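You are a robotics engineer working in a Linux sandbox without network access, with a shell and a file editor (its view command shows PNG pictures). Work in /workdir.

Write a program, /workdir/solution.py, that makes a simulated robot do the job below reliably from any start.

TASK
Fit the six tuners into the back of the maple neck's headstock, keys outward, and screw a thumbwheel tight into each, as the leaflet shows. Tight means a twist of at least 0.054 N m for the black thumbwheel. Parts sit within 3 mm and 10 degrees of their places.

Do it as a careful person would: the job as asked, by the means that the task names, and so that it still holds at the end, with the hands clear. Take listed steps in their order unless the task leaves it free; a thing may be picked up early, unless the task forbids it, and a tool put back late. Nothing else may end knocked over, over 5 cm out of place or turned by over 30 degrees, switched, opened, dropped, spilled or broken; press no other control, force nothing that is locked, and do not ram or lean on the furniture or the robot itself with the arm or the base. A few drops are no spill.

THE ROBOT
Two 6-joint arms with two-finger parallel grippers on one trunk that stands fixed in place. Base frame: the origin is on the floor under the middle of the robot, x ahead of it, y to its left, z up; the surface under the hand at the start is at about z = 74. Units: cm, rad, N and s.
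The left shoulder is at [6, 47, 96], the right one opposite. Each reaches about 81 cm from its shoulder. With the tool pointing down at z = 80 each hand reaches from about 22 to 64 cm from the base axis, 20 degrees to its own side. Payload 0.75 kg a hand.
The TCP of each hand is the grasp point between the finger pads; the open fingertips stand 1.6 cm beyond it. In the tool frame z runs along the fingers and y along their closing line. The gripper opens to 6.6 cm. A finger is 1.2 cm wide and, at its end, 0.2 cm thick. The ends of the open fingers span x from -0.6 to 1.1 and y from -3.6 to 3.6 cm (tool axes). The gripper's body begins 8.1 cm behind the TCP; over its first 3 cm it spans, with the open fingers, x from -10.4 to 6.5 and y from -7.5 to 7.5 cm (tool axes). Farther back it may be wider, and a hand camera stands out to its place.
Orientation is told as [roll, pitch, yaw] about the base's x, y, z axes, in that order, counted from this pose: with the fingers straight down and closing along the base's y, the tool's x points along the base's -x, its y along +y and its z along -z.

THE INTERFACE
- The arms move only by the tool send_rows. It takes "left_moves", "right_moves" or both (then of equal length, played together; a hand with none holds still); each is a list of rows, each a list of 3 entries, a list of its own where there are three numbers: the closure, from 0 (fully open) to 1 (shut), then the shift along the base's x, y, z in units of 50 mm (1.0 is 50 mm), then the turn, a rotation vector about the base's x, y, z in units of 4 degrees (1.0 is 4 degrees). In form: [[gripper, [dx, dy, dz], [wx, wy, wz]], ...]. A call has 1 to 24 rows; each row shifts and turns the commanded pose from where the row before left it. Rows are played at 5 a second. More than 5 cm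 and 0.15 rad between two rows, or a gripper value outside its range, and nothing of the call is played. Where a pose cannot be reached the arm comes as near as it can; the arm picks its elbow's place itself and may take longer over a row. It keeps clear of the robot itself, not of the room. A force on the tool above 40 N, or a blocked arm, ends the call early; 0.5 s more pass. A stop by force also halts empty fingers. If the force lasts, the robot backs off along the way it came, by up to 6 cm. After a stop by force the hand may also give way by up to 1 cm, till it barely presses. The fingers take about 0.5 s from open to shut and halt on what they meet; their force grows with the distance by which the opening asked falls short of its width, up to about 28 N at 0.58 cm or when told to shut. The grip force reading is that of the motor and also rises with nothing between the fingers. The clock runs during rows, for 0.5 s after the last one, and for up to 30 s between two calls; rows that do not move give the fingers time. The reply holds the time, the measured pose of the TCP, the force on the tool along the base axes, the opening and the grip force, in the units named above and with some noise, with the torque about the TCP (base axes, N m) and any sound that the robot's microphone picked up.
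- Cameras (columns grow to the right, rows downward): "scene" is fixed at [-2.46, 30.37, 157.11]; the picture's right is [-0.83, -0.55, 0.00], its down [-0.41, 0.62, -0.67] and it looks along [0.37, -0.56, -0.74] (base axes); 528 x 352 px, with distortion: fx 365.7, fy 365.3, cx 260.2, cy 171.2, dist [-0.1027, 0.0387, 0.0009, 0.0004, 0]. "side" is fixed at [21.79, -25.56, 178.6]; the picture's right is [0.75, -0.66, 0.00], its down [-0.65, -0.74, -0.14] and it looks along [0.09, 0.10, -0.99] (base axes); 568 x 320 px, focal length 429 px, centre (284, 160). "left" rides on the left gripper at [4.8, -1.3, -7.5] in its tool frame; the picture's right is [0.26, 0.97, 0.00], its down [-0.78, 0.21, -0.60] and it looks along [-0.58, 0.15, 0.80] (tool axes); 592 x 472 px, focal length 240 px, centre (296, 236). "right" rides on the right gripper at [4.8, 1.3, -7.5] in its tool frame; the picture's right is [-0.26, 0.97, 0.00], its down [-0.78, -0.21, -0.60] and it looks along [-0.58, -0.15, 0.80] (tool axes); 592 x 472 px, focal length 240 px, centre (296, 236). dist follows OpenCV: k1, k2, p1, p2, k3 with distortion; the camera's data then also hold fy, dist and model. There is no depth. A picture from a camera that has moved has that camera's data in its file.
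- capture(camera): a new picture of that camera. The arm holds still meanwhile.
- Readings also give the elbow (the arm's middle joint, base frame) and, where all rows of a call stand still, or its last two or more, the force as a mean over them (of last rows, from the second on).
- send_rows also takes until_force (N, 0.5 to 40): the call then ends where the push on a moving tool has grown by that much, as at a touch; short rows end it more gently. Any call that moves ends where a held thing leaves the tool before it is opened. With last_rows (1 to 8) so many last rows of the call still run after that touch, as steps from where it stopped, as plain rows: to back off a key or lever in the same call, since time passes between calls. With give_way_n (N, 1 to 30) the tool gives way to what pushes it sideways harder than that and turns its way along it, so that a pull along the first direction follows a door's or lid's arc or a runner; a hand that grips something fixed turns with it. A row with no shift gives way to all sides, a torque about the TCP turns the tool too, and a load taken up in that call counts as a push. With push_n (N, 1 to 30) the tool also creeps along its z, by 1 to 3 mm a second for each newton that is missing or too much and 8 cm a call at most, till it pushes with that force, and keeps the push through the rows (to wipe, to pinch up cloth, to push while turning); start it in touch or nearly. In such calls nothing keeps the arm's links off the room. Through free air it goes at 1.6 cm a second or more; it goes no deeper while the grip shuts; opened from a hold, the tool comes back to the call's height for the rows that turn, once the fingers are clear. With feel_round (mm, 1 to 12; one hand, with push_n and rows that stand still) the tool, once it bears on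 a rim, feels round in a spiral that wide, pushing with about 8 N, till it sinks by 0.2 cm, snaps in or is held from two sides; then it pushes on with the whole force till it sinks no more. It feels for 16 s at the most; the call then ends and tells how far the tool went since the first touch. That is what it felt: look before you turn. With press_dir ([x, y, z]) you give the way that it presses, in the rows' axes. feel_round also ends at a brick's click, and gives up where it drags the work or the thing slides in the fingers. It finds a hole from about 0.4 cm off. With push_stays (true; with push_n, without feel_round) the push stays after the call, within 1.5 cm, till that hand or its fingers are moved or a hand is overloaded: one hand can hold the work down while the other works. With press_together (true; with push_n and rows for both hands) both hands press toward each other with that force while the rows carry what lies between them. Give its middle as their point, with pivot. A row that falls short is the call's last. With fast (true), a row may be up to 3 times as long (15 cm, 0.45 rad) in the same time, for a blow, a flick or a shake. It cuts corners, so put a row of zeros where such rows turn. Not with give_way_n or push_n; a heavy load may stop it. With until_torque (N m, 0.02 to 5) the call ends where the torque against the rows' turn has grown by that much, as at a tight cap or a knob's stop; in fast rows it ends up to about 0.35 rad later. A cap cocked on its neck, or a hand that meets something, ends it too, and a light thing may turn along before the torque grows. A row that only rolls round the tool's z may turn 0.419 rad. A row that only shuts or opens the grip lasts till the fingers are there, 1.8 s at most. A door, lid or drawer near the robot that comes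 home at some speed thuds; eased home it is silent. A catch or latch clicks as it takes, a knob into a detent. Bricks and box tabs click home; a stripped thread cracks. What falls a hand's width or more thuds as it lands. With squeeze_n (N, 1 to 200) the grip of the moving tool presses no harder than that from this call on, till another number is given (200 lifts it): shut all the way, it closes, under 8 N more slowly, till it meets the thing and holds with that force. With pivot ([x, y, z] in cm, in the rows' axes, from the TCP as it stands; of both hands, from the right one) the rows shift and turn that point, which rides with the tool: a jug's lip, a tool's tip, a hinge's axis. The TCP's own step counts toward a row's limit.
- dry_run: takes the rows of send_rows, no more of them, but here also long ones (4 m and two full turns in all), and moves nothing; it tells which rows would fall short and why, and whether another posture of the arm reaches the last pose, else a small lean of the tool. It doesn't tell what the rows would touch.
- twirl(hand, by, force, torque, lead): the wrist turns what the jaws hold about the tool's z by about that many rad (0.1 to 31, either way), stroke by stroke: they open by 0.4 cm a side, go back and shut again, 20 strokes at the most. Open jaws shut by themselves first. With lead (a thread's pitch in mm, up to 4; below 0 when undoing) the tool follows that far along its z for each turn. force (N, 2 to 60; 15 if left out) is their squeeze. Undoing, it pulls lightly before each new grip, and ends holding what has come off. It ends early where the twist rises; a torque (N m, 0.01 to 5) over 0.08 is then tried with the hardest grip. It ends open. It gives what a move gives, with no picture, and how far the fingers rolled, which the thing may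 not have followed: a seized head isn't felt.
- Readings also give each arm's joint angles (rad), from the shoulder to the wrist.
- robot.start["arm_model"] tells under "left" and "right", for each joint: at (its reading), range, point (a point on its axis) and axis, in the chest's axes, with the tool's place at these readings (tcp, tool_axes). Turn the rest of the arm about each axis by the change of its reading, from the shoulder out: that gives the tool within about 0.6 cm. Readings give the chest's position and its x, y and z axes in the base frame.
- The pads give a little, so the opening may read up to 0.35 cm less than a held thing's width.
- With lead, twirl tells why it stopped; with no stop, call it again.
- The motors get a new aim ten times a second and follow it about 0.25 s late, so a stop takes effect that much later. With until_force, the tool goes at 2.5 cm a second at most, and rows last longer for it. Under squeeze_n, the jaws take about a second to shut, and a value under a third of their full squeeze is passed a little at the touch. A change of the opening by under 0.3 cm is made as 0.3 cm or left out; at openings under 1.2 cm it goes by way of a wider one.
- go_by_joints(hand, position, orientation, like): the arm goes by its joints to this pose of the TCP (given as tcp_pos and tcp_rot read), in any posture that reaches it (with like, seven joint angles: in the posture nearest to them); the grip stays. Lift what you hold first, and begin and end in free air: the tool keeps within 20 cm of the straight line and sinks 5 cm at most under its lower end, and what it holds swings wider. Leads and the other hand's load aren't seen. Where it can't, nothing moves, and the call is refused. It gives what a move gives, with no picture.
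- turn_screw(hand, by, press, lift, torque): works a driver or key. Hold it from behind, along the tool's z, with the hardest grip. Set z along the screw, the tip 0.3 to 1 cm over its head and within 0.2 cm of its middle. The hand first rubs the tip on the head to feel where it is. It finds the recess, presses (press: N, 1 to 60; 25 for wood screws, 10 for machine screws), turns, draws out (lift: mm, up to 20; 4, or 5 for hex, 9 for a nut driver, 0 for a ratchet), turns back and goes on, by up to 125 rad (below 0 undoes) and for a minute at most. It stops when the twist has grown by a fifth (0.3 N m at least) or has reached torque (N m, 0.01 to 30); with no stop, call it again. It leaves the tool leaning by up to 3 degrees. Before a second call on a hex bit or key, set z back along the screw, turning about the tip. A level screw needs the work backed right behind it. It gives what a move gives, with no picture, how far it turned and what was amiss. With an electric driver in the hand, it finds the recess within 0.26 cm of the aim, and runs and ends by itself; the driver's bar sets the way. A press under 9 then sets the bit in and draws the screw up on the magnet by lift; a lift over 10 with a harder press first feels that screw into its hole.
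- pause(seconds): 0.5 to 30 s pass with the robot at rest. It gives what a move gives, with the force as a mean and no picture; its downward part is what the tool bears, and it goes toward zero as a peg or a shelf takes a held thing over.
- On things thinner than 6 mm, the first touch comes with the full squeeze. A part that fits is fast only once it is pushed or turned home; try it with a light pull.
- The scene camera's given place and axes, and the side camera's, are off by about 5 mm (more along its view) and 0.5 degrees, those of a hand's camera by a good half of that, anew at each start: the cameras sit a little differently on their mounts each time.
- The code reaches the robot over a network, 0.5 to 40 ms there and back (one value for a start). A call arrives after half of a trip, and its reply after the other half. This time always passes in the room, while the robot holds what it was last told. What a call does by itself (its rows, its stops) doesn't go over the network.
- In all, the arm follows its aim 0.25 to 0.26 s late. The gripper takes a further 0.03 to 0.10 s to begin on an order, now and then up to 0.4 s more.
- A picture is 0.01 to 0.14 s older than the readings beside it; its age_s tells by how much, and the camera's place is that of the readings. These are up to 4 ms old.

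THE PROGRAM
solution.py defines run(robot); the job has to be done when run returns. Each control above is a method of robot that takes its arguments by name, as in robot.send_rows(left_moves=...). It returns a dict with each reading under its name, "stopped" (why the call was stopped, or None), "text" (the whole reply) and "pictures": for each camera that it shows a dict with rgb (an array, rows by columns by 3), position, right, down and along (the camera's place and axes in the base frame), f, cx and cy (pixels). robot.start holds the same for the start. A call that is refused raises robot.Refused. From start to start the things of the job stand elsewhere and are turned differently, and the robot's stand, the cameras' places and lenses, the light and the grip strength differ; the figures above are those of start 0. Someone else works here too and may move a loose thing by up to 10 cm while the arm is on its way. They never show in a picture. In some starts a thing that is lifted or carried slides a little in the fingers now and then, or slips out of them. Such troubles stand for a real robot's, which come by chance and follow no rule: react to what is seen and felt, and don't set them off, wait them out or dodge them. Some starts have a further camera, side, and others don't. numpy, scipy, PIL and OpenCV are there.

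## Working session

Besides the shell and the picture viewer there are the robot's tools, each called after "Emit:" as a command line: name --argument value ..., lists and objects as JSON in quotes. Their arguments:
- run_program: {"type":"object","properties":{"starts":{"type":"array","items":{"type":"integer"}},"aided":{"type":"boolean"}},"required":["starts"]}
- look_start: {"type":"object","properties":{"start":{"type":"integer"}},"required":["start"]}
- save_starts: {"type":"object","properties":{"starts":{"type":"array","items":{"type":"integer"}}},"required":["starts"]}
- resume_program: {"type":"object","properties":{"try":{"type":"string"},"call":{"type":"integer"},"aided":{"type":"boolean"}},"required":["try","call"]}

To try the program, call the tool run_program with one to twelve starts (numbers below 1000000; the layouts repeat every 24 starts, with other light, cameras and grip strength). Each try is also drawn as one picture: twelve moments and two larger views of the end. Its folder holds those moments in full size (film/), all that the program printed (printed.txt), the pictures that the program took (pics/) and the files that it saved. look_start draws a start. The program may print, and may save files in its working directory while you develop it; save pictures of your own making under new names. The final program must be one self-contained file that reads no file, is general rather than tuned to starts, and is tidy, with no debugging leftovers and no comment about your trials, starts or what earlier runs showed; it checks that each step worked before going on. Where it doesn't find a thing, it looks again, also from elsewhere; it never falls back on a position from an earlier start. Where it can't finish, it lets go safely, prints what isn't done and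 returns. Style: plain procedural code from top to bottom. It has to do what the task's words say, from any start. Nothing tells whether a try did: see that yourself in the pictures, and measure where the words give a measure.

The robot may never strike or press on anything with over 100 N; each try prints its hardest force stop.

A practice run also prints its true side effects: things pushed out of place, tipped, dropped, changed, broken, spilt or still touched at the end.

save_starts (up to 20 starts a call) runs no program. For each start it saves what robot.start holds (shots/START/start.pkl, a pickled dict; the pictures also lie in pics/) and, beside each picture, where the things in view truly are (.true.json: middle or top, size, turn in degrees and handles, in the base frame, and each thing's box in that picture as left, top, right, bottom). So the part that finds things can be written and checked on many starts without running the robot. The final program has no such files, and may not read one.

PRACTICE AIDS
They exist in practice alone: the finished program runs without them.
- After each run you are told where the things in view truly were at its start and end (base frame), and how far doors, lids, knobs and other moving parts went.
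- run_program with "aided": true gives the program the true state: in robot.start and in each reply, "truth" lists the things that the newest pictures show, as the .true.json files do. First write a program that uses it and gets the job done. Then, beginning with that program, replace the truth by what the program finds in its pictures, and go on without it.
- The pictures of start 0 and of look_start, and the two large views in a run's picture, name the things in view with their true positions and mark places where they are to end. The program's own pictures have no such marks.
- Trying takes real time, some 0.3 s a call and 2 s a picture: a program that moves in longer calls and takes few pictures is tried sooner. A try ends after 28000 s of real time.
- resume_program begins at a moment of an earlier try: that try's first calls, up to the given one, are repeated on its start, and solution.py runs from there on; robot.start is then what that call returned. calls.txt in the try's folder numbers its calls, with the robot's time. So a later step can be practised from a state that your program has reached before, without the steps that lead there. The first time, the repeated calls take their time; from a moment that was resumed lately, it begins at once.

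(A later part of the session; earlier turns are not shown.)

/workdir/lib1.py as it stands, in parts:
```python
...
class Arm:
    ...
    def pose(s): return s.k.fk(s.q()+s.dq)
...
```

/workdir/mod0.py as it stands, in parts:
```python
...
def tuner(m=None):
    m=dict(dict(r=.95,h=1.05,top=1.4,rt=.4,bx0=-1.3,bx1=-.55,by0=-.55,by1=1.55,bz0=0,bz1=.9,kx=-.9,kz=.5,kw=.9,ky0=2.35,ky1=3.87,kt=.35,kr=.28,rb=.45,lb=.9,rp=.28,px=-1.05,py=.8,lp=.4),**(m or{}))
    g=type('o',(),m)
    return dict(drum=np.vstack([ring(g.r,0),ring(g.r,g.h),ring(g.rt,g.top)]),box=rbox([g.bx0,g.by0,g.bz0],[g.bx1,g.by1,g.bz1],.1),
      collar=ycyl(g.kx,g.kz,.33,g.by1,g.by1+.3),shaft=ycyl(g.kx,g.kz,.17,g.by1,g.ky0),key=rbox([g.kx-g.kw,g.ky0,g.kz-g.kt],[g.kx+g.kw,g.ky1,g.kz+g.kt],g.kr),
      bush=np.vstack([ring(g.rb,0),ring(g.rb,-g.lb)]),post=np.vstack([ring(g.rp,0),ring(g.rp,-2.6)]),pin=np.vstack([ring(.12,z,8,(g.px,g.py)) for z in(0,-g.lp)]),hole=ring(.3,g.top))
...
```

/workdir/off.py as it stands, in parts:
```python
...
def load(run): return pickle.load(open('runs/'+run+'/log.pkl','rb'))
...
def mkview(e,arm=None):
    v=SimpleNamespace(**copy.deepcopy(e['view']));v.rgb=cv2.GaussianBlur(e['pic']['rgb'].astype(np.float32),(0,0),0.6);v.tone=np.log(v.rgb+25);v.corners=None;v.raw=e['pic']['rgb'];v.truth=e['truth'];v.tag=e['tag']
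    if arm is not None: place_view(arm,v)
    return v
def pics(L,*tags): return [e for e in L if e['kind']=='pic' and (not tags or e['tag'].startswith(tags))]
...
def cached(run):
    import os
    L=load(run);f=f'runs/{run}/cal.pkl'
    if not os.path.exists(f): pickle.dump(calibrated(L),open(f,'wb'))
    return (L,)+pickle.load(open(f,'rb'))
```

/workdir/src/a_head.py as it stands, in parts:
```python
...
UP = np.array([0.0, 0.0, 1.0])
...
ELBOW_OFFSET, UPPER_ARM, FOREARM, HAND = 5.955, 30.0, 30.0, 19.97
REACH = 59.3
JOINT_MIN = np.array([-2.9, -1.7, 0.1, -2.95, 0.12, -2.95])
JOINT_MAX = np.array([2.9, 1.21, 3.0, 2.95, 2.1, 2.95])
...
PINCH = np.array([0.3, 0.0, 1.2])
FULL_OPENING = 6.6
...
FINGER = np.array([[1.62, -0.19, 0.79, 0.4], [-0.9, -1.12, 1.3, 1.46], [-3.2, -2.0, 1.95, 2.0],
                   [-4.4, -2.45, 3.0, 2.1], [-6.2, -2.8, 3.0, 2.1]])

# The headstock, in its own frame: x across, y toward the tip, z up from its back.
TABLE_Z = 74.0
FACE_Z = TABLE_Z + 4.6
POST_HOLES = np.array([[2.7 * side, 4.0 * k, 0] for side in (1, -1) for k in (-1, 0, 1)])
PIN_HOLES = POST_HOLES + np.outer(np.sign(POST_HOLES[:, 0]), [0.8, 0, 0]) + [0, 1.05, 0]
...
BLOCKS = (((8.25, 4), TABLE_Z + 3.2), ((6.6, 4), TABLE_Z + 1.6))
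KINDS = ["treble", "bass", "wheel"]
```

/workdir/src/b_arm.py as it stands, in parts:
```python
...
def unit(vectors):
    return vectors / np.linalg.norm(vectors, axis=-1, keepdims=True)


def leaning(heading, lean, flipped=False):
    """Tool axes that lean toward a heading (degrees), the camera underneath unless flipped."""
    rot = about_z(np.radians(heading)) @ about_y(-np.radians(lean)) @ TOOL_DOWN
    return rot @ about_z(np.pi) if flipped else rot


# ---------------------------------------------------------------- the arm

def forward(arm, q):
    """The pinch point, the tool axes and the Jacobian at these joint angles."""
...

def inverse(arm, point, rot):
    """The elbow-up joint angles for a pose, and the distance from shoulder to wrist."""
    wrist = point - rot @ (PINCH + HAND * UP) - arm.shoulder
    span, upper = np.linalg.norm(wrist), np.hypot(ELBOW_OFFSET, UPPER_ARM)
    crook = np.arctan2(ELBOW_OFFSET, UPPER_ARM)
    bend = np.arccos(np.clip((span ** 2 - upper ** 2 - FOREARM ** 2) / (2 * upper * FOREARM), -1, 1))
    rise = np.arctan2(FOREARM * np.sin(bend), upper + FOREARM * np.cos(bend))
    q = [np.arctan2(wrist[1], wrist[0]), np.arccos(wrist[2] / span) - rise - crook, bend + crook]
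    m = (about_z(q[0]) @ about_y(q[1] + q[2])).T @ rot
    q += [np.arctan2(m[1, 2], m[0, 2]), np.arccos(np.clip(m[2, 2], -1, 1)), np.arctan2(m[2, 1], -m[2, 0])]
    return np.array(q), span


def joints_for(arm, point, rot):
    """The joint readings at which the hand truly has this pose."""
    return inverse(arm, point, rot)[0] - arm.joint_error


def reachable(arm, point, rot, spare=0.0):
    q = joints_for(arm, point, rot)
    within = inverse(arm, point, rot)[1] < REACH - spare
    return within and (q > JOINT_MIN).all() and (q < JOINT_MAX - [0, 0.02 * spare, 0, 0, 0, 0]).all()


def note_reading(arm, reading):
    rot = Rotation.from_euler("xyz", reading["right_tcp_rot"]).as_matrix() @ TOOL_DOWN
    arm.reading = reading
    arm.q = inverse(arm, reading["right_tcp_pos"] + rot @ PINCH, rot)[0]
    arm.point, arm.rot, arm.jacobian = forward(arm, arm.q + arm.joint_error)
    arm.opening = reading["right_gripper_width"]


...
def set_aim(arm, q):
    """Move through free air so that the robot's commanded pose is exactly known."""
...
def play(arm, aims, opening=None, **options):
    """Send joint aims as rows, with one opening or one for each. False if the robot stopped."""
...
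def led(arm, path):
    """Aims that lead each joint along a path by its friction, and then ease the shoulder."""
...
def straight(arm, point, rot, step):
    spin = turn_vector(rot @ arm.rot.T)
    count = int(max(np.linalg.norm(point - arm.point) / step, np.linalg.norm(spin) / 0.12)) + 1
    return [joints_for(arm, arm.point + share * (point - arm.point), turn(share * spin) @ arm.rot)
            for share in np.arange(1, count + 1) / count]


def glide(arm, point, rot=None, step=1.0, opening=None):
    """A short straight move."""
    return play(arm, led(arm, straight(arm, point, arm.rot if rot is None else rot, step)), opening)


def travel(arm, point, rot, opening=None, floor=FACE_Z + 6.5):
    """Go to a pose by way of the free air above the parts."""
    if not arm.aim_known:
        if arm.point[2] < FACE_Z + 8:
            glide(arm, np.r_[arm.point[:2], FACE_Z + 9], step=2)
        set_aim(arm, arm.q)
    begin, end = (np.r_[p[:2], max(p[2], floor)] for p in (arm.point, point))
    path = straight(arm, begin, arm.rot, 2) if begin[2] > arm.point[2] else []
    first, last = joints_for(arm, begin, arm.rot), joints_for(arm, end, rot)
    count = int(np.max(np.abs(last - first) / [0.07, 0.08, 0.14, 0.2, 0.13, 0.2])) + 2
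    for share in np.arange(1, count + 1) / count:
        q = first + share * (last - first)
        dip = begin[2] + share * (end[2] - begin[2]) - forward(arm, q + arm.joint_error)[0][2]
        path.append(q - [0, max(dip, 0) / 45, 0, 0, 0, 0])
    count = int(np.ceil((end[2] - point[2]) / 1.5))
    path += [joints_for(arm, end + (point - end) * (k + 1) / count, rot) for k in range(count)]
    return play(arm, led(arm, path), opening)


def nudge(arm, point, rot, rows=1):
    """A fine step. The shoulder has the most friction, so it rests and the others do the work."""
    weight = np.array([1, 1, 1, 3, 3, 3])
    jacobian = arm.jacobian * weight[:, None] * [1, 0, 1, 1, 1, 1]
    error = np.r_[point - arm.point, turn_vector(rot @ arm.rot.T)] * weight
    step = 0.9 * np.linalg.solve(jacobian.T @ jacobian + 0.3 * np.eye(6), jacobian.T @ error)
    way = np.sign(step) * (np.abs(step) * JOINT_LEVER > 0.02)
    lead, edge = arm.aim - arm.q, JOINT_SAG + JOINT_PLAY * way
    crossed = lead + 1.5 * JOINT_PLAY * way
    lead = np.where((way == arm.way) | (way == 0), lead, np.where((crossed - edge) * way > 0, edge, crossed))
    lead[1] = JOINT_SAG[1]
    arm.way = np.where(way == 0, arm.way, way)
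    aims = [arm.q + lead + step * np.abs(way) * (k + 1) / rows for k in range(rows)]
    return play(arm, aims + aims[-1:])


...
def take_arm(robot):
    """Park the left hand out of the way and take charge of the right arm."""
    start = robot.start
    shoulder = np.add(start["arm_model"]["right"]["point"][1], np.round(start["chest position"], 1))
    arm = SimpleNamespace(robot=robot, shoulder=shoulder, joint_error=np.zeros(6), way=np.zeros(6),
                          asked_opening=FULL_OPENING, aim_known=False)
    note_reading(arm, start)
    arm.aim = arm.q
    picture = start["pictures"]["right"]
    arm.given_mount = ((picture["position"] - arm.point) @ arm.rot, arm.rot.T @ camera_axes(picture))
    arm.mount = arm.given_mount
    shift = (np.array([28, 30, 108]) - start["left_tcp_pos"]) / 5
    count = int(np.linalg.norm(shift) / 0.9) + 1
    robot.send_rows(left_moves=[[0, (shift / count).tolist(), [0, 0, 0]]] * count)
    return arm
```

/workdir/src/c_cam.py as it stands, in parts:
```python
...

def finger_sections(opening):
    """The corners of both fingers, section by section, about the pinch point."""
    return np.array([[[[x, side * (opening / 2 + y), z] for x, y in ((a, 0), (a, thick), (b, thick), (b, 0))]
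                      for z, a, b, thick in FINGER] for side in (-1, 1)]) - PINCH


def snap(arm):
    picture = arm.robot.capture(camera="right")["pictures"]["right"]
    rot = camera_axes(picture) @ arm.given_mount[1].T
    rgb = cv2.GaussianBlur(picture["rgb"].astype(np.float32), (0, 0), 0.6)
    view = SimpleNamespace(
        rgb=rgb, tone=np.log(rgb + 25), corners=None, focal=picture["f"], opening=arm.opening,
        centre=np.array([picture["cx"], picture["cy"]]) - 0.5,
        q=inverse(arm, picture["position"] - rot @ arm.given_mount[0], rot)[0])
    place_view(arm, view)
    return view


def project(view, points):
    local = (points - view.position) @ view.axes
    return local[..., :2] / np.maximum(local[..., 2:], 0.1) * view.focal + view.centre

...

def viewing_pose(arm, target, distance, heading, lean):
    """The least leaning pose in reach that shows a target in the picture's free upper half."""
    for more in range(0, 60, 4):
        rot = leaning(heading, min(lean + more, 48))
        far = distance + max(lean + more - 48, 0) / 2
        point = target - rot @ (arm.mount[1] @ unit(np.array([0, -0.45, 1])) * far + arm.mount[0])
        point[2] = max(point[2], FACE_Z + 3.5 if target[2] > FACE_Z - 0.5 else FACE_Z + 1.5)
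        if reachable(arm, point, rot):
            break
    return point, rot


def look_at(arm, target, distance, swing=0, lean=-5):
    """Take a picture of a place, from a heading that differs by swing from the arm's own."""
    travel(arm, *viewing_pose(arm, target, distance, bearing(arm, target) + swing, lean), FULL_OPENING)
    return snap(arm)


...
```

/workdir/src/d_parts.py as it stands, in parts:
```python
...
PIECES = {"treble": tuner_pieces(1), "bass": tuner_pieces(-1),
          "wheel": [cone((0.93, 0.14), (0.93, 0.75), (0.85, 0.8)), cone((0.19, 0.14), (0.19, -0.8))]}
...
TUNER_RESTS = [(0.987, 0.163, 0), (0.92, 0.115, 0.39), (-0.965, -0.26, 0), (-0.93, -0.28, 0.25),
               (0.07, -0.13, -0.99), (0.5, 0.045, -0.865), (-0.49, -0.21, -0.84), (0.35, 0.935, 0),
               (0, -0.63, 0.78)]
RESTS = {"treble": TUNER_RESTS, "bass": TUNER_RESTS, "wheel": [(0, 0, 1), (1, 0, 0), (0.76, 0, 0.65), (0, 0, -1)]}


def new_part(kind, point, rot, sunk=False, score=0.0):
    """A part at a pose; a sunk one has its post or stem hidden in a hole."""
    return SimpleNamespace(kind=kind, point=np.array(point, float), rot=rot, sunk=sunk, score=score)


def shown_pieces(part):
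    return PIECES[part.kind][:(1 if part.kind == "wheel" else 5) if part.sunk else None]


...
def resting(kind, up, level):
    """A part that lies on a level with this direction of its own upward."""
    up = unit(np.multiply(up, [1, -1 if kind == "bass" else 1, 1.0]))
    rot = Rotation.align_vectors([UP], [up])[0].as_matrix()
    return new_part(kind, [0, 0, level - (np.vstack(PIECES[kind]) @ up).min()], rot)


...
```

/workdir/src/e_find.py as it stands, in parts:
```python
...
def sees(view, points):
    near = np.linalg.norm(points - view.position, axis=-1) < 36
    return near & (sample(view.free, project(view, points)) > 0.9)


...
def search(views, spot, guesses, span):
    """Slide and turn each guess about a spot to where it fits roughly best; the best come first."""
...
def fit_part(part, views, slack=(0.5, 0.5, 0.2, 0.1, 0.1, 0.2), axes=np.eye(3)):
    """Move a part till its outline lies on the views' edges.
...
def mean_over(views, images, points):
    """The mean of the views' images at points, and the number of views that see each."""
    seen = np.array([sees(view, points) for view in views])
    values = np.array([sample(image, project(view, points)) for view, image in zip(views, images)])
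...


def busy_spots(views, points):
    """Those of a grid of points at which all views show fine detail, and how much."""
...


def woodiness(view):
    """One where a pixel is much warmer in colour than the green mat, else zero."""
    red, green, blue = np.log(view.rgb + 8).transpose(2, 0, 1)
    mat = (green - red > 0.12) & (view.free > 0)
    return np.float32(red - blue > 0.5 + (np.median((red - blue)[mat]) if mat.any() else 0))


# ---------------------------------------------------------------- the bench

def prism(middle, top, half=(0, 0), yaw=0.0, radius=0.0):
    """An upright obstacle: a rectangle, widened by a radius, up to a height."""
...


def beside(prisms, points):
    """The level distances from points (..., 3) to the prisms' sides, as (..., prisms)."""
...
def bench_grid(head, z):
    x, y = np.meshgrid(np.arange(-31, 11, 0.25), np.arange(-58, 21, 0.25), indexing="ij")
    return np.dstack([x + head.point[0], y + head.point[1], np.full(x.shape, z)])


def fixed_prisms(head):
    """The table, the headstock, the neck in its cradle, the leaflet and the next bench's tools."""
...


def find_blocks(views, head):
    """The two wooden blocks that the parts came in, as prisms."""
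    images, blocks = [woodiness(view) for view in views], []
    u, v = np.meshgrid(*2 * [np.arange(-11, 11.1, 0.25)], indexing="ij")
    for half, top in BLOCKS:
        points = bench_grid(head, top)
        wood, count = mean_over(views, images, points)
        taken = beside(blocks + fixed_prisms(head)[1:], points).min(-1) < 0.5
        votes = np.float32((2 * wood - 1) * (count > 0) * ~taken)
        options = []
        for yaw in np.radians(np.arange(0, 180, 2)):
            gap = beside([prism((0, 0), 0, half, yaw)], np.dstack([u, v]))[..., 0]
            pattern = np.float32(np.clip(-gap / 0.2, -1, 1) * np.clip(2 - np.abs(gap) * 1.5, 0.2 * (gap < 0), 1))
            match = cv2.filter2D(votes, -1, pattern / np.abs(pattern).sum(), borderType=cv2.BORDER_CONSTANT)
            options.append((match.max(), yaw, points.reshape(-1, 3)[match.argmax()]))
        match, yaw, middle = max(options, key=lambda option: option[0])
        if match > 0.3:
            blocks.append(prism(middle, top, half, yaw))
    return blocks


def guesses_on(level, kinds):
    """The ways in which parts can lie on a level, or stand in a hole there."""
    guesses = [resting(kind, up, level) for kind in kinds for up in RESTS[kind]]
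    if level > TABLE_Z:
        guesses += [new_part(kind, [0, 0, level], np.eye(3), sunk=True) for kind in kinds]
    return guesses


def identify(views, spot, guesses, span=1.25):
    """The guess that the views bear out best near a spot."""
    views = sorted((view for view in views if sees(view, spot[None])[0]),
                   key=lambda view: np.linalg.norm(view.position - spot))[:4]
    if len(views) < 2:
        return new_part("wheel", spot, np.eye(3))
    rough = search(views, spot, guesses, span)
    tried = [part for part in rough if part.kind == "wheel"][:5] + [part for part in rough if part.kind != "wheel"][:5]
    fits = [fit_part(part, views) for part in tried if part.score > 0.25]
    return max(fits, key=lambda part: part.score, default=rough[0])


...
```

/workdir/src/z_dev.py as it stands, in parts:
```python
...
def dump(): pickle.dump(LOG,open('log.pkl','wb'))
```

```bash
cd /workdir; python3 - <<'EOF'
s=open('src/e_find.py').read()
a=s.index('def woodiness');b=s.index('# ---------------------------------------------------------------- the bench')
s=s[:a]+'''def woodiness(view):
    """1 where a pixel has the warm colour of wood, -1 where it has the mat's green, else nearly 0."""
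    red, green, blue = np.log(view.rgb + 8).transpose(2, 0, 1)
    mat = (green - red > 0.15) & (view.free > 0)
    wood = red - blue > 0.5 + (np.median((red - blue)[mat]) if mat.any() else 0)
    return np.float32(np.where(wood, 1, np.where(mat, -1, -0.3)))


'''+s[b:]
a=s.index('def find_blocks');b=s.index('def guesses_on')
s=s[:a]+'''def match_block(points, votes, half):
    """The place and yaw at which a rectangle matches a grid of votes best."""
    cells = np.dstack(np.meshgrid(*2 * [np.arange(-11, 11.1, 0.25)], indexing="ij"))
    options = []
    for yaw in np.radians(np.arange(0, 180, 2)):
        gap = beside([prism((0, 0), 0, half, yaw)], cells)[..., 0]
        pattern = np.clip(-gap / 0.2, -1, 1) * np.clip(2 - np.abs(gap) * 1.5, 0.2 * (gap < 0), 1)
        match = cv2.filter2D(np.float32(votes), -1, pattern / np.abs(pattern).sum(), borderType=cv2.BORDER_CONSTANT)
        middle = points.reshape(-1, 3)[match.argmax()]
        options.append((match.max(), prism(middle, middle[2], half, yaw)))
    return max(options, key=lambda option: option[0])


def find_blocks(views, head):
    """The two wooden blocks that the parts came in, as prisms."""
    images, options = [woodiness(view) for view in views], []
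    grids = [bench_grid(head, top) for _, top in BLOCKS]
    votes = [mean_over(views, images, points)[0] for points in grids]
    for order in ((0, 1), (1, 0)):
        total, blocks = 0, []
        for k in order:
            free = beside(blocks + fixed_prisms(head)[1:], grids[k]).min(-1) > 0.5
            match, block = match_block(grids[k], votes[k] * free, BLOCKS[k][0])
            total, blocks = total + match, blocks + [block] * int(match > 0.3)
        options.append((total, blocks))
    return max(options, key=lambda option: option[0])[1]


'''+s[b:]
a=s.index('def identify')
s=s[:a]+'''def belief(part):
    """A fit's score, weighed: chrome outlines score lower, and wheels mostly stand upright."""
    return part.score + (0.12 if part.kind != "wheel" else 0.04 * (part.rot[2, 2] > 0.95))


def identify(views, spot, guesses, span=1.25):
    """The guess that the views bear out best near a spot."""
    views = sorted((view for view in views if sees(view, spot[None])[0]),
                   key=lambda view: np.linalg.norm(view.position - spot))[:4]
    if len(views) < 2:
        return new_part("wheel", spot, np.eye(3))
    rough = search(views, spot, guesses, span)
    tried = [part for part in rough if part.kind == "wheel"][:5] + [part for part in rough if part.kind != "wheel"][:5]
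    return max((fit_part(part, views) for part in tried if part.score > 0.25), key=belief, default=rough[0])


def part_prisms(part):
    prisms = []
    for piece in shown_pieces(part):
        points = part.point + piece @ part.rot.T
        middle, size, angle = cv2.minAreaRect(np.float32(points[:, :2]))
        radius = min(size) * (0.2 if len(piece) > 100 else 0.45)
        prisms.append(prism(middle, points[:, 2].max(), np.divide(size, 2) - radius, np.radians(angle), radius))
    return prisms


def overlap(part, other):
    middles = np.array([part.point + part.rot @ piece.mean(0) for piece in shown_pieces(part)[:2]])
    return beside(part_prisms(other), middles).min() < 0.35


def find_parts(views, bench):
    """All loose tuners and thumbwheels that the views show on the mat, the blocks and the headstock."""
    fixed, found = fixed_prisms(bench.head), []
    for support in fixed[:2] + bench.blocks:
        for spot, detail in busy_spots(views, bench_grid(bench.head, support[-1] + 1)):
            gaps = beside([support] + fixed[1:] + bench.blocks, spot)
            if gaps[0] < 0.5 and (support[-1] > TABLE_Z or gaps[1:].min() > 0.2):
                found.append(identify(views, spot, guesses_on(support[-1], KINDS if detail > 0.05 else ["wheel"])))
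    parts = []
    for part in sorted(found, key=belief, reverse=True):
        if belief(part) > 0.56 and not any(overlap(part, other) for other in parts + fitted_parts(bench)):
            parts.append(part)
    return parts


def fitted_parts(bench):
    return [part for part in bench.tuners + bench.wheels if part is not None]


def obstacles(bench, *but):
    parts = [part for part in bench.loose + fitted_parts(bench) if not any(part is other for other in but)]
    return np.array(fixed_prisms(bench.head) + bench.blocks + [one for part in parts for one in part_prisms(part)])


'''
s=s.replace("np.arange(-31, 11, 0.25)","np.arange(-29.5, 11, 0.25)")
open('src/e_find.py','w').write(s)

s=open('src/b_arm.py').read()
a=s.index('def inverse');b=s.index('def note_reading')
s=s[:a]+'''def inverse(arm, point, rot):
    """The elbow-up joint angles for one pose or many, and the distance from shoulder to wrist."""
    wrist = point - rot @ (PINCH + HAND * UP) - arm.shoulder
    span, upper = np.linalg.norm(wrist, axis=-1), np.hypot(ELBOW_OFFSET, UPPER_ARM)
    crook = np.arctan2(ELBOW_OFFSET, UPPER_ARM)
    bend = np.arccos(np.clip((span ** 2 - upper ** 2 - FOREARM ** 2) / (2 * upper * FOREARM), -1, 1))
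    rise = np.arctan2(FOREARM * np.sin(bend), upper + FOREARM * np.cos(bend))
    swing, pitch = np.arctan2(wrist[..., 1], wrist[..., 0]), np.arccos(wrist[..., 2] / span) - rise + bend
    forearm = Rotation.from_euler("ZY", np.stack([swing, pitch], -1).reshape(-1, 2)).as_matrix()
    m = np.swapaxes(forearm.reshape(rot.shape), -1, -2) @ rot
    q = [swing, pitch - bend - crook, bend + crook, np.arctan2(m[..., 1, 2], m[..., 0, 2]),
         np.arccos(np.clip(m[..., 2, 2], -1, 1)), np.arctan2(m[..., 2, 1], -m[..., 2, 0])]
    return np.stack(q, -1), span


def joints_for(arm, point, rot):
    """The joint readings at which the hand truly has this pose."""
    return inverse(arm, point, rot)[0] - arm.joint_error


def room(arm, point, rot):
    """Roughly how many cm a pose lies within the arm's reach and its joints' limits."""
    q, span = inverse(arm, point, rot)
    q = q - arm.joint_error
    return np.minimum(REACH - span, (np.minimum(q - JOINT_MIN, JOINT_MAX - q) * [20, 25, 20, 10, 10, 10]).min(-1))


'''+s[b:]
a=s.index('def travel');b=s.index('def nudge')
s=s[:a]+'''def travel(arm, point, rot, opening=None):
    """Go to a pose by way of the free air above the parts."""
    floor = FACE_Z + (3.8 if arm.held is None else 7)
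    if not arm.aim_known:
        if arm.point[2] < FACE_Z + 7:
            glide(arm, np.r_[arm.point[:2], FACE_Z + 8], step=2)
        set_aim(arm, arm.q)
    begin, end = (np.r_[p[:2], max(p[2], floor)] for p in (arm.point, point))
    path = straight(arm, begin, arm.rot, 1.5) if begin[2] > arm.point[2] else []
    widths = [arm.asked_opening] * len(path)
    first, last = joints_for(arm, begin, arm.rot), joints_for(arm, end, rot)
    count = int(np.max(np.abs(last - first) / [0.07, 0.08, 0.14, 0.2, 0.13, 0.2])) + 2
    for share in np.arange(1, count + 1) / count:
        q = first + share * (last - first)
        here, axes, _ = forward(arm, q + arm.joint_error)
        dip = max(floor - here[2], FACE_Z + 3 - here[2] - (HAND_POINTS @ axes[2]).min(), 0)
        path.append(q - [0, dip / 45 * (share < 1), 0, 0, 0, 0])
    count = int(np.ceil((end[2] - point[2]) / 1.5))
    path += [joints_for(arm, end + (point - end) * (k + 1) / count, rot) for k in range(count)]
    aims = led(arm, path)
    return play(arm, aims, widths + [opening or arm.asked_opening] * (len(aims) - len(widths)))


'''+s[b:]
s=s.replace("asked_opening=FULL_OPENING, aim_known=False)","asked_opening=FULL_OPENING, aim_known=False, held=None)")
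s=s.replace('''# ---------------------------------------------------------------- the arm
''','''def finger_sections(opening):
    """The corners of both fingers, section by section, about the pinch point."""
    return np.array([[[[x, side * (opening / 2 + y), z] for x, y in ((a, 0), (a, thick), (b, thick), (b, 0))]
                      for z, a, b, thick in FINGER] for side in (-1, 1)]) - PINCH


def hand_points():
    """Points on the shut hand about the pinch point, and which way along y each goes as it opens."""
    sections = finger_sections(0)
    rings = [sections[:, k] + share * (sections[:, k + 1] - sections[:, k])
             for k, count in enumerate((6, 3, 1, 1)) for share in np.arange(count) / count]
    fingers = np.concatenate(rings, 1)
    body = np.array([[x, y, z] for xs, ys, zs in HAND_BODY for x in xs for y in ys for z in zs]) - PINCH
    return np.vstack([*fingers, body]), np.repeat([-1, 1, 0], [fingers.shape[1]] * 2 + [len(body)])


HAND_POINTS, HAND_SIDES = hand_points()


# ---------------------------------------------------------------- the arm
''')
open('src/b_arm.py','w').write(s)

s=open('src/a_head.py').read()
s=s.replace("""[-6.2, -2.8, 3.0, 2.1]])
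""","""[-6.2, -2.8, 3.0, 2.1]])
# Grids of x, y and z that outline the rest: rail, camera (twice), rear bracket (twice) and motor.
HAND_BODY = (((-2.3, 2.5), np.linspace(-7.5, 7.5, 7), (-8.1,)), ((5.7,), (0.3, 2.3), (-7.4,)),
             ((6.5,), (0.3, 2.3), (-8.5,)), ((-10.4,), (-3, -1, 1, 3), (-9.8,)),
             ((-12,), (-3, -1, 1, 3), (-12.3,)), ((-4, 3.3), (-3, 0, 3), (-10.5, -14, -18)))
""")
open('src/a_head.py','w').write(s)

s=open('src/c_cam.py').read()
a=s.index('def finger_sections');b=s.index('def snap');s=s[:a]+s[b:]
a=s.index('def viewing_pose');b=s.index('def look_at')
s=s[:a]+'''def viewing_pose(arm, target, distance, heading, lean):
    """The least leaning pose in reach that shows a target in the picture's free upper half."""
    for more in range(0, 80, 4):
        rot = leaning(heading, min(lean + more, 48))
        ray = rot @ arm.mount[1] @ unit(np.array([0, -0.45, 1]))
        point = target - rot @ arm.mount[0] - ray * (distance + max(lean + more - 48, 0) / 2)
        point = point + ray * max(FACE_Z + 3.8 - point[2], 0) / ray[2]
        if room(arm, point, rot) > 0:
            break
    return point, rot


'''+s[b:]
open('src/c_cam.py','w').write(s)
EOF
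cat > src/f_plan.py <<'EOF'
# ---------------------------------------------------------------- choosing grips

def grip_options(kind):
    """Ways to hold a part, as (middle of the fingertips, approach, closing line, width, cost)."""
    options = []
    for degrees in range(-135, 181, 5):
        s, c = np.sin(np.radians(degrees)), np.cos(np.radians(degrees))
        if kind == "wheel":
            height = min(0.47 - 0.55 * c + 0.2 * s * c, 0.62 - 0.47 * s if degrees > 100 else 1)
            options += [([-0.45 * s, 0, height], [-s, 0, -c], [0, 1, 0], 1.8, 0)] * (degrees >= 0)
            continue
        height = 0.18 + 0.47 * abs(s) + 0.4 * max(-c, 0)
        if abs(degrees) <= 65:
            options.append(([-0.19, 0.15 - 0.6 * s, height], [0, -s, -c], [1, 0, 0], 2.24, 0))
        if abs(degrees) <= 135:
            options.append(([-0.3 - 0.55 * s, 1.48, height], [-s, 0, -c], [0, 1, 0], 4.8, 1.5))
        for skew in (0, 10, 20) if 20 <= degrees <= 135 else ():
            rot = about_z(-np.radians(skew))
            options.append((rot @ [0.47 * abs(c) - 0.42, 0, height], rot @ [-s, 0, -c], rot[:, 1], 1.85, 1))
        if abs(degrees) <= 120 and degrees % 10 == 0:
            options.append(([-0.93 - 0.4 * s, 3.1 - 0.4 * c, 0.48], [-s, -c, 0], [0, 0, 1], 0.68, 0.7))
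    return options


def all_grips(kind):
    """The hand's poses in a part's frame, with the camera on either side."""
    mirror = np.array([1, -1 if kind == "bass" else 1, 1])
    grips = []
    for tips, approach, closing, width, cost in grip_options(kind):
        z = mirror * approach
        for y in (mirror * closing, -mirror * closing):
            grips.append(SimpleNamespace(point=mirror * tips - 0.4 * z, rot=np.transpose([np.cross(y, z), y, z]),
                                         width=width, cost=cost))
    return grips


GRIPS = {kind: all_grips(kind) for kind in KINDS}


def hand_at(part, hold):
    return part.point + part.rot @ hold.point, part.rot @ hold.rot


def pose_costs(arm, prisms, points, rots, openings):
    """How awkward each pose of the hand is: by lean, reach and clearance. Infinite where it won't do."""
    costs = np.full(len(points), np.inf)
    tried = np.nonzero((rots[:, 2, 2] < -np.cos(np.radians(MOST_LEAN))) & (np.abs(rots[:, 2, 1]) < 0.45))[0]
    if len(tried):
        spare = np.minimum(*(room(arm, points[tried] + rise * UP, rots[tried]) for rise in (0, 6)))
        tried, spare = tried[spare > 0], spare[spare > 0]
        costs[tried] = 2 * np.exp(-spare / 1.2) + 1.5 * (1 + rots[tried, 2, 2])
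    padding = np.float32(0.1 + 0.035 * np.linalg.norm(HAND_POINTS, axis=1))
    for first in range(0, len(tried), 200):
        some = tried[first:first + 200]
        hand = HAND_POINTS + (openings[some, None] / 2 * HAND_SIDES)[..., None] * [0, 1, 0]
        hand = np.float32(points[some, None] + hand @ rots[some].transpose(0, 2, 1))
        near = prisms[beside(prisms, points[some]).min(0) < 18]
        above = hand[..., 2:] - np.float32(near[:, -1])
        aside = beside(near, hand)
        gaps = np.hypot(np.maximum(aside, 0), np.maximum(above, 0)) + np.minimum(np.maximum(aside, above), 0)
        gaps = (gaps - padding[:, None]).min(1)
        costs[some] += np.where(gaps.min(1) > -0.15, 1.5 * np.exp(-np.maximum(gaps, -1) / 0.3).sum(1), np.inf)
    return costs


def hold_costs(arm, prisms, parts, holds, gap):
    """The costs of the hand at each part (rows) in each grip (columns), open by a gap."""
    rots = np.array([part.rot for part in parts])[:, None]
    points = np.array([part.point for part in parts])[:, None] + (rots @ np.array([hold.point for hold in holds])[..., None])[..., 0]
    rots = rots @ np.array([hold.rot for hold in holds])
    openings = np.tile([hold.width + gap for hold in holds], len(parts))
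    return pose_costs(arm, prisms, points.reshape(-1, 3), rots.reshape(-1, 3, 3), openings).reshape(len(parts), -1)


def alike(part):
    """The poses in which a part fills the same room."""
    return [new_part(part.kind, part.point, part.rot @ about_z(angle), part.sunk)
            for angle in np.radians(np.arange(0, 360, 10) if part.kind == "wheel" else [0])]


def stopovers(bench, kind, prisms):
    """Poses on free patches of the mat, where a part can be laid down and taken anew."""
    points = bench_grid(bench.head, TABLE_Z)[24::6, 40:-60:6].reshape(-1, 3)
    points = points[points[:, 0] < bench.head.point[0]]
    worth = np.minimum(beside(prisms[1:], points).min(1), 6.5) - 0.03 * np.linalg.norm(points - bench.head.point, axis=1)
    poses = []
    for _ in range(5):
        spot = points[worth.argmax()]
        worth[np.linalg.norm(points - spot, axis=1) < 5] = -99
        for up in STOPOVER_RESTS[kind]:
            lying = resting(kind, up, TABLE_Z)
            shape = np.vstack(PIECES[kind]) @ lying.rot.T
            for rot in (about_z(yaw) for yaw in np.radians(np.arange(0, 360, 15))):
                point = lying.point + (spot - rot @ (shape.min(0) + shape.max(0)) / 2) * [1, 1, 0]
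                if beside(prisms[1:], point + shape[::9] @ rot.T).min() > 0.8:
                    poses.append(new_part(kind, point, rot @ lying.rot))
    return poses


def choose(arm, bench, kind, prisms, holds, so_far, goals):
    """The grip and the pose to take a part to next: a goal or, where that is too awkward, a stopover.

    Returns the grip's index and the pose, or None.
    """
    costs = hold_costs(arm, prisms, goals, holds, RELEASE_GAP) + so_far
    targets = list(goals)
    stops = stopovers(bench, kind, prisms) if costs.min() > STOPOVER_COST + 4 else []
    if stops:
        finish = hold_costs(arm, prisms, goals, GRIPS[kind], RELEASE_GAP).min(0) + [hold.cost for hold in GRIPS[kind]]
        ending = [hold for hold, cost in zip(GRIPS[kind], finish) if np.isfinite(cost)]
        usable = np.nonzero(np.isfinite(so_far))[0]
        if ending and len(usable):
            retake = (hold_costs(arm, prisms, stops, ending, TAKE_GAP) + finish[np.isfinite(finish)]).min(1)
            more = np.full((len(stops), len(holds)), np.inf)
            more[:, usable] = hold_costs(arm, prisms, stops, [holds[k] for k in usable], RELEASE_GAP)
            costs, targets = np.vstack([costs, more + so_far + retake[:, None] + STOPOVER_COST]), targets + stops
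    row, column = np.unravel_index(costs.argmin(), costs.shape)
    return (column, targets[row], costs.min()) if np.isfinite(costs.min()) else None


def plan_take(arm, bench, part, goals):
    """The part's pose (one of those alike) and the grip in which to take it; None if there is none."""
    prisms, poses, holds = obstacles(bench, part), alike(part), GRIPS[part.kind]
    costs = hold_costs(arm, prisms, poses, holds, TAKE_GAP) + [hold.cost for hold in holds]
    choice = choose(arm, bench, part.kind, prisms, holds, costs.min(0), goals)
    return choice and (poses[costs[:, choice[0]].argmin()], holds[choice[0]], choice[1], choice[2])


def tuner_seat(bench, hole):
    seat = new_part(KINDS[hole // 3], bench.head.point + bench.head.rot @ POST_HOLES[hole],
                    bench.head.rot @ about_z(-np.pi / 2), sunk=True)
    seat.hole = hole
    return seat


def wheel_seats(bench, hole):
    """The poses of a thumbwheel just entered in a tuner."""
    seats = alike(new_part("wheel", bench.tuners[hole].point + WHEEL_ENTERED * UP, np.eye(3), sunk=True))
    for seat in seats:
        seat.hole = hole
    return seats


EOF
python3 - <<'EOF'
s=open('/workdir/src/a_head.py').read()
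s=s.replace('''KINDS = ["treble", "bass", "wheel"]
''','''KINDS = ["treble", "bass", "wheel"]

# Heights of a thumbwheel's middle over its tuner's seat: the stem entered, and screwed home.
WHEEL_ENTERED, WHEEL_HOME = 1.7, 1.4

# Choosing grips: the most lean in degrees, how much wider than a part the fingers open.
MOST_LEAN = 57
TAKE_GAP, RELEASE_GAP = 1.2, 0.7
STOPOVER_COST = 3
''')
open('/workdir/src/a_head.py','w').write(s)
s=open('/workdir/src/d_parts.py').read()
s=s.replace('''(0, 0, -1)]}
''','''(0, 0, -1)]}
STOPOVER_RESTS = {"treble": TUNER_RESTS[0:3:2], "bass": TUNER_RESTS[0:3:2], "wheel": RESTS["wheel"][1:3]}
''')
open('/workdir/src/d_parts.py','w').write(s)
EOF
./b.sh x1; cat > t34.py <<'EOF'
from off import *
import os
def desc(R): return f"h{np.degrees(np.arctan2(R[1,2],R[0,2])):.0f} l{np.degrees(np.arccos(-R[2,2])):.0f} {'flip' if R[2,0]>.05 else ''} side{np.degrees(np.arcsin(R[2,1])):.0f}"
for s in eval(sys.argv[1]):
    L,arm,head=cached(f'018_start{s}');f=f'runs/018_start{s}/bench.pkl'
    if not os.path.exists(f):
        V=[mkview(e,arm) for e in pics(L,'survey')]
        bench=SimpleNamespace(head=head,blocks=find_blocks(V,head),tuners=[None]*6,wheels=[None]*6);bench.loose=find_parts(V,bench);pickle.dump(bench,open(f,'wb'))
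    bench=pickle.load(open(f,'rb'))
    print(s,[b[[0,1,6]].round(1).tolist() for b in bench.blocks],[f"{p.kind[0]}{belief(p):.2f}" for p in bench.loose])
    for p in bench.loose:
        if p.kind=='wheel':
            bench.tuners[2]=tuner_seat(bench,2);goals=wheel_seats(bench,2)
        else: goals=[tuner_seat(bench,k) for k in range(6) if KINDS[k//3]==p.kind]
        t=time.time();r=plan_take(arm,bench,p,goals);bench.tuners[2]=None
        if r is None: print('  ',p.kind,p.point.round(1),p.rot[2].round(1),'NONE',round(time.time()-t,1));continue
        q,h,g,c=r
        print('  ',p.kind,p.point.round(1),p.rot[2].round(1),f'w{h.width} cost {c:.1f}',desc(hand_at(q,h)[1]),'->',getattr(g,'hole',g.point.round(0)),desc(hand_at(g,h)[1]),round(time.time()-t,1))
EOF
python3 t34.py '(0,12,15,2,4)'
```

```text
0 [[36.6, -5.7, 77.2], [38.1, -27.0, 75.6]] ['w0.89', 'b0.89', 'w0.88', 'w0.88', 'w0.87', 't0.86', 'b0.85', 'w0.84', 't0.81', 't0.78', 'w0.74', 'b0.73']
   wheel [ 29.1 -19.9  74.9] [-0. -0.  1.] w1.8 cost 2.2 h101 l39  side1 -> 2 h50 l40  side0 0.1
   bass [ 34.4 -11.4  77.2] [ 0. -0.  1.] w2.24 cost 3.2 h-0 l14 flip side0 -> 3 h-0 l15 flip side0 0.1
   wheel [ 29.6 -24.9  74.8] [ 0. -0.  1.] w1.8 cost 2.2 h79 l39 flip side1 -> 2 h60 l40 flip side0 0.1
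   wheel [ 46.4 -18.2  74.7] [-0.  0.  1.] w1.8 cost 2.5 h-9 l35  side1 -> 2 h40 l35  side0 0.1
   wheel [ 28.8 -15.8  74.8] [0. 0. 1.] w1.8 cost 2.2 h-40 l41 flip side-1 -> 2 h60 l40 flip side0 0.1
   treble [ 38.8 -11.4  77.1] [-0.  0.  1.] w2.24 cost 4.1 h3 l30 flip side-2 -> 0 h-0 l30 flip side0 0.0
   bass [34.4 -5.9 77.1] [-0. -0.  1.] w2.24 cost 3.7 h4 l14 flip side-1 -> 3 h-0 l15 flip side0 0.0
   wheel [ 34.3 -40.9  74.8] [ 0. -0.  1.] w1.8 cost 2.2 h121 l40 flip side0 -> 2 h60 l40 flip side0 0.0
   treble [32.2  6.4 75.4] [ 1.   0.1 -0. ] w1.85 cost 9.2 h107 l10  side8 -> [ 43. -54.  75.] h116 l11  side9 0.2
   treble [38.8 -5.9 77.2] [-0.  0.  1.] w2.24 cost 3.7 h2 l31 flip side-1 -> 0 h-0 l30 flip side0 0.0
   wheel [ 46.2 -30.7  74.8] [-0.  0.  1.] w1.8 cost 2.4 h-29 l39  side1 -> 2 h50 l40  side0 0.0
   bass [40.1  6.3 75.4] [ 1.  -0.2 -0. ] w0.68 cost 9.7 h25 l29  side1 -> [ 42. -51.  75.] h-114 l29  side0 0.2
12 [[35.8, -5.1, 77.2], [37.6, -26.6, 75.6]] ['b0.77', 't0.75', 'w0.75', 'w0.74', 'w0.74', 'b0.74', 't0.70', 'w0.70', 't0.70', 'w0.70', 'b0.68', 'w0.60']
   bass [33.5 -5.4 77.1] [ 0.  -0.1  1. ] w2.24 cost 3.4 h-3 l11 flip side1 -> 3 h0 l15 flip side0 0.0
   treble [ 38.  -10.9  77.1] [-0.  0.  1.] w2.24 cost 4.3 h1 l31 flip side-0 -> 0 h0 l30 flip side0 0.0
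   wheel [ 38.5 -40.3  74.9] [0. 0. 1.] w1.8 cost 2.1 h100 l40 flip side1 -> 2 h60 l40 flip side0 0.1
   wheel [ 27.4 -24.3  74.6] [0.8 0.  0.7] w1.8 cost 2.3 h152 l4  side0 -> 2 h70 l45 flip side0 0.0
   wheel [ 28.4 -14.6  74.6] [0.8 0.  0.7] w1.8 cost 2.5 h102 l4  side0 -> 2 h70 l45 flip side0 0.0
   bass [36.   7.  75.3] [ 1.  -0.1  0. ] w1.85 cost 8.7 h84 l22  side9 -> [ 32. -50.  75.] h135 l22  side9 0.2
   treble [45.5  6.8 75.6] [ 1.   0.2 -0. ] w0.68 cost 12.4 h-2 l41  side1 -> [ 41. -49.  75.] h-81 l41  side0 0.2
   wheel [ 32.9 -36.7  74.5] [-0. -0.  1.] w1.8 cost 2.8 h80 l40 flip side-0 -> 2 h60 l40 flip side0 0.0
   treble [38.  -5.4 77.1] [-0.  0.  1.] w2.24 cost 4.0 h2 l32 flip side-1 -> 0 h0 l30 flip side0 0.0
   wheel [ 45.9 -36.9  74.5] [-0.  0.  1.] w1.8 cost 2.7 h-39 l40  side0 -> 2 h60 l40  side0 0.0
   bass [ 36.6 -15.6  75.2] [ 0.9 -0.1  0.4] w1.85 cost 10.3 h133 l47  side4 -> [ 32. -50.  75.] h130 l27  side9 0.2
   wheel [ 45.6 -28.3  74.7] [ 0.7 -0.   0.7] w1.8 cost 2.1 h-20 l7 flip side0 -> 2 h60 l40  side0 0.0
15 [[39.2, -5.4, 77.2], [39.7, -28.1, 75.6]] ['w0.88', 'w0.85', 'w0.84', 'b0.84', 'w0.82', 't0.80', 't0.79', 'b0.77', 'w0.77', 'b0.76', 'w0.68', 't0.64', 'w0.58']
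   wheel [ 29.1 -15.1  74.8] [0. 0. 1.] w1.8 cost 2.3 h-66 l39 flip side-2 -> 2 h60 l40 flip side0 0.1
   wheel [ 41.  -40.   74.8] [-0.  0.  1.] w1.8 cost 2.3 h-61 l38  side-1 -> 2 h50 l40  side0 0.0
   wheel [30.  -5.9 74.8] [-0. -0.  1.] w1.8 cost 2.2 h-10 l40 flip side0 -> 2 h60 l40 flip side0 0.1
   bass [ 37.3 -11.3  77.2] [-0. -0.  1.] w2.24 cost 3.2 h4 l19 flip side-1 -> 3 h-0 l20 flip side0 0.0
   wheel [ 33.9 -38.7  74.8] [0. 0. 1.] w1.8 cost 2.2 h-119 l38 flip side0 -> 2 h60 l40 flip side0 0.0
   treble [41.6 -5.7 77.1] [-0.  0.  1.] w2.24 cost 3.9 h4 l32 flip side-0 -> 0 h-0 l30 flip side0 0.0
   treble [ 41.8 -11.1  77.2] [0. 0. 1.] w2.24 cost 3.7 h3 l32 flip side0 -> 0 h-0 l30 flip side0 0.0
   bass [36.9 -0.3 77.1] [-0. -0.  1.] w2.24 cost 4.0 h6 l19 flip side-1 -> 3 h-0 l20 flip side0 0.0
   wheel [ 30.6 -19.5  74.8] [ 0. -0.  1.] w1.8 cost 2.3 h90 l40 flip side1 -> 2 h60 l40 flip side0 0.1
   bass [37.1 -5.8 77.2] [-0. -0.  1.] w2.24 cost 3.5 h5 l20 flip side-1 -> 3 h-0 l20 flip side0 0.0
   wheel [ 43.6 -21.2  74.9] [1. 0. 0.] w1.8 cost 6.9 h-112 l10 flip side-0 -> [ 43. -49.  75.] h75 l31  side0 0.3
   treble [37.   5.4 75.4] [1.  0.1 0. ] w1.85 cost 8.4 h66 l19  side-6 -> [ 41. -54.  75.] h-142 l18  side-9 0.3
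   wheel [ 24.8 -53.6  74.9] [1. 0. 0.] w1.8 cost 2.9 h-177 l35 flip side-0 -> 2 h70 l55  side0 0.0
2 [[48.7, -26.8, 75.6], [51.7, -0.5, 77.2]] ['w0.88', 'w0.86', 'w0.83', 'b0.80', 'w0.79', 'b0.79', 'w0.77', 't0.76', 'w0.75', 't0.75', 'b0.70', 'w0.68', 't0.68']
   wheel [ 39.9 -37.1  74.8] [-0.  0.  1.] NONE 0.0
   wheel [ 54.9 -20.2  74.7] [0. 0. 1.] NONE 0.1
   wheel [ 42.1 -11.3  74.8] [0. 0. 1.] NONE 0.1
   bass [ 45.9 -15.2  75.4] [ 1.  -0.2 -0. ] w4.8 cost 7.6 h64 l42 flip side9 -> 3 h90 l50  side0 0.4
   wheel [ 54.9 -39.9  74.8] [-0.  0.  1.] NONE 0.0
   bass [49.6 -0.9 77.2] [-0. -0.  1.] w2.24 cost 4.6 h12 l45 flip side-2 -> 3 h0 l45 flip side0 0.0
   wheel [ 56.3 -28.   74.7] [ 0. -0.  1.] NONE 0.1
   treble [53.9 -0.2 77.1] [-0.  0.  1.] w2.24 cost 7.7 h11 l56  side1 -> 0 h0 l55  side0 0.1
   wheel [ 57.6 -12.7  74.8] [-0. -0.  1.] NONE 0.0
   treble [54.9 -5.6 77.1] [-0.  0.  1.] NONE 0.1
   bass [48.7  4.5 77.2] [-0.  0.  1.] w2.24 cost 4.4 h10 l46  side1 -> 3 h0 l45  side0 0.0
   wheel [ 34.1 -30.6  74.8] [-0. -0.  1.] NONE 0.0
   treble [37.8  0.1 75.4] [ 1.   0.1 -0. ] NONE 0.3
4 [[38.2, -27.8, 75.6], [39.9, -2.8, 77.2]] ['w0.84', 'w0.79', 'w0.77', 'b0.74', 't0.72', 't0.71', 't0.71', 'b0.70', 'b0.69', 'w0.66', 'w0.65', 'w0.63']
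   wheel [ 28.9 -27.5  74.7] [-0.  0.  1.] w1.8 cost 2.3 h-30 l39 flip side0 -> 2 h60 l40 flip side0 0.0
   wheel [ 30.7 -15.9  74.8] [ 0. -0.  1.] w1.8 cost 2.2 h110 l39  side0 -> 2 h50 l40  side0 0.1
   wheel [ 33.9 -29.7  75.6] [ 0. -0.  1.] w1.8 cost 2.7 h-1 l40 flip side0 -> 2 h60 l40 flip side0 0.0
   bass [37.5  2.5 77.2] [ 0. -0.  1.] w2.24 cost 3.0 h2 l19 flip side0 -> 3 h-0 l20 flip side0 0.0
   treble [42.4 -8.4 77.1] [0.  0.1 1. ] w2.24 cost 3.8 h3 l33 flip side0 -> 0 h-0 l30 flip side0 0.0
   treble [42.   2.7 77.2] [-0. -0.  1.] w2.24 cost 3.8 h5 l30 flip side-2 -> 0 h-0 l30 flip side0 0.0
   treble [42.2 -2.8 77.2] [-0.  0.  1.] w2.24 cost 3.4 h4 l32 flip side-0 -> 0 h-0 l30 flip side0 0.0
   bass [37.9 -8.6 77.2] [-0. -0.  1.] w2.24 cost 3.0 h2 l14 flip side-0 -> 3 h-0 l15 flip side0 0.0
   bass [37.6 -3.  77.3] [-0. -0.  1.] w2.24 cost 2.7 h3 l15 flip side-0 -> 3 h-0 l15 flip side0 0.0
   wheel [ 47.  -31.8  74.8] [ 0. -0.  1.] w1.8 cost 2.3 h-20 l42  side0 -> 2 h50 l40  side0 0.0
   wheel [ 32.5 -41.4  74.8] [0. 0. 1.] w1.8 cost 2.2 h129 l40 flip side1 -> 2 h60 l40 flip side0 0.0
   wheel [ 45.7 -42.8  74.7] [ 0. -0.  1.] w1.8 cost 2.3 h69 l39 flip side1 -> 2 h60 l40 flip side0 0.0
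```

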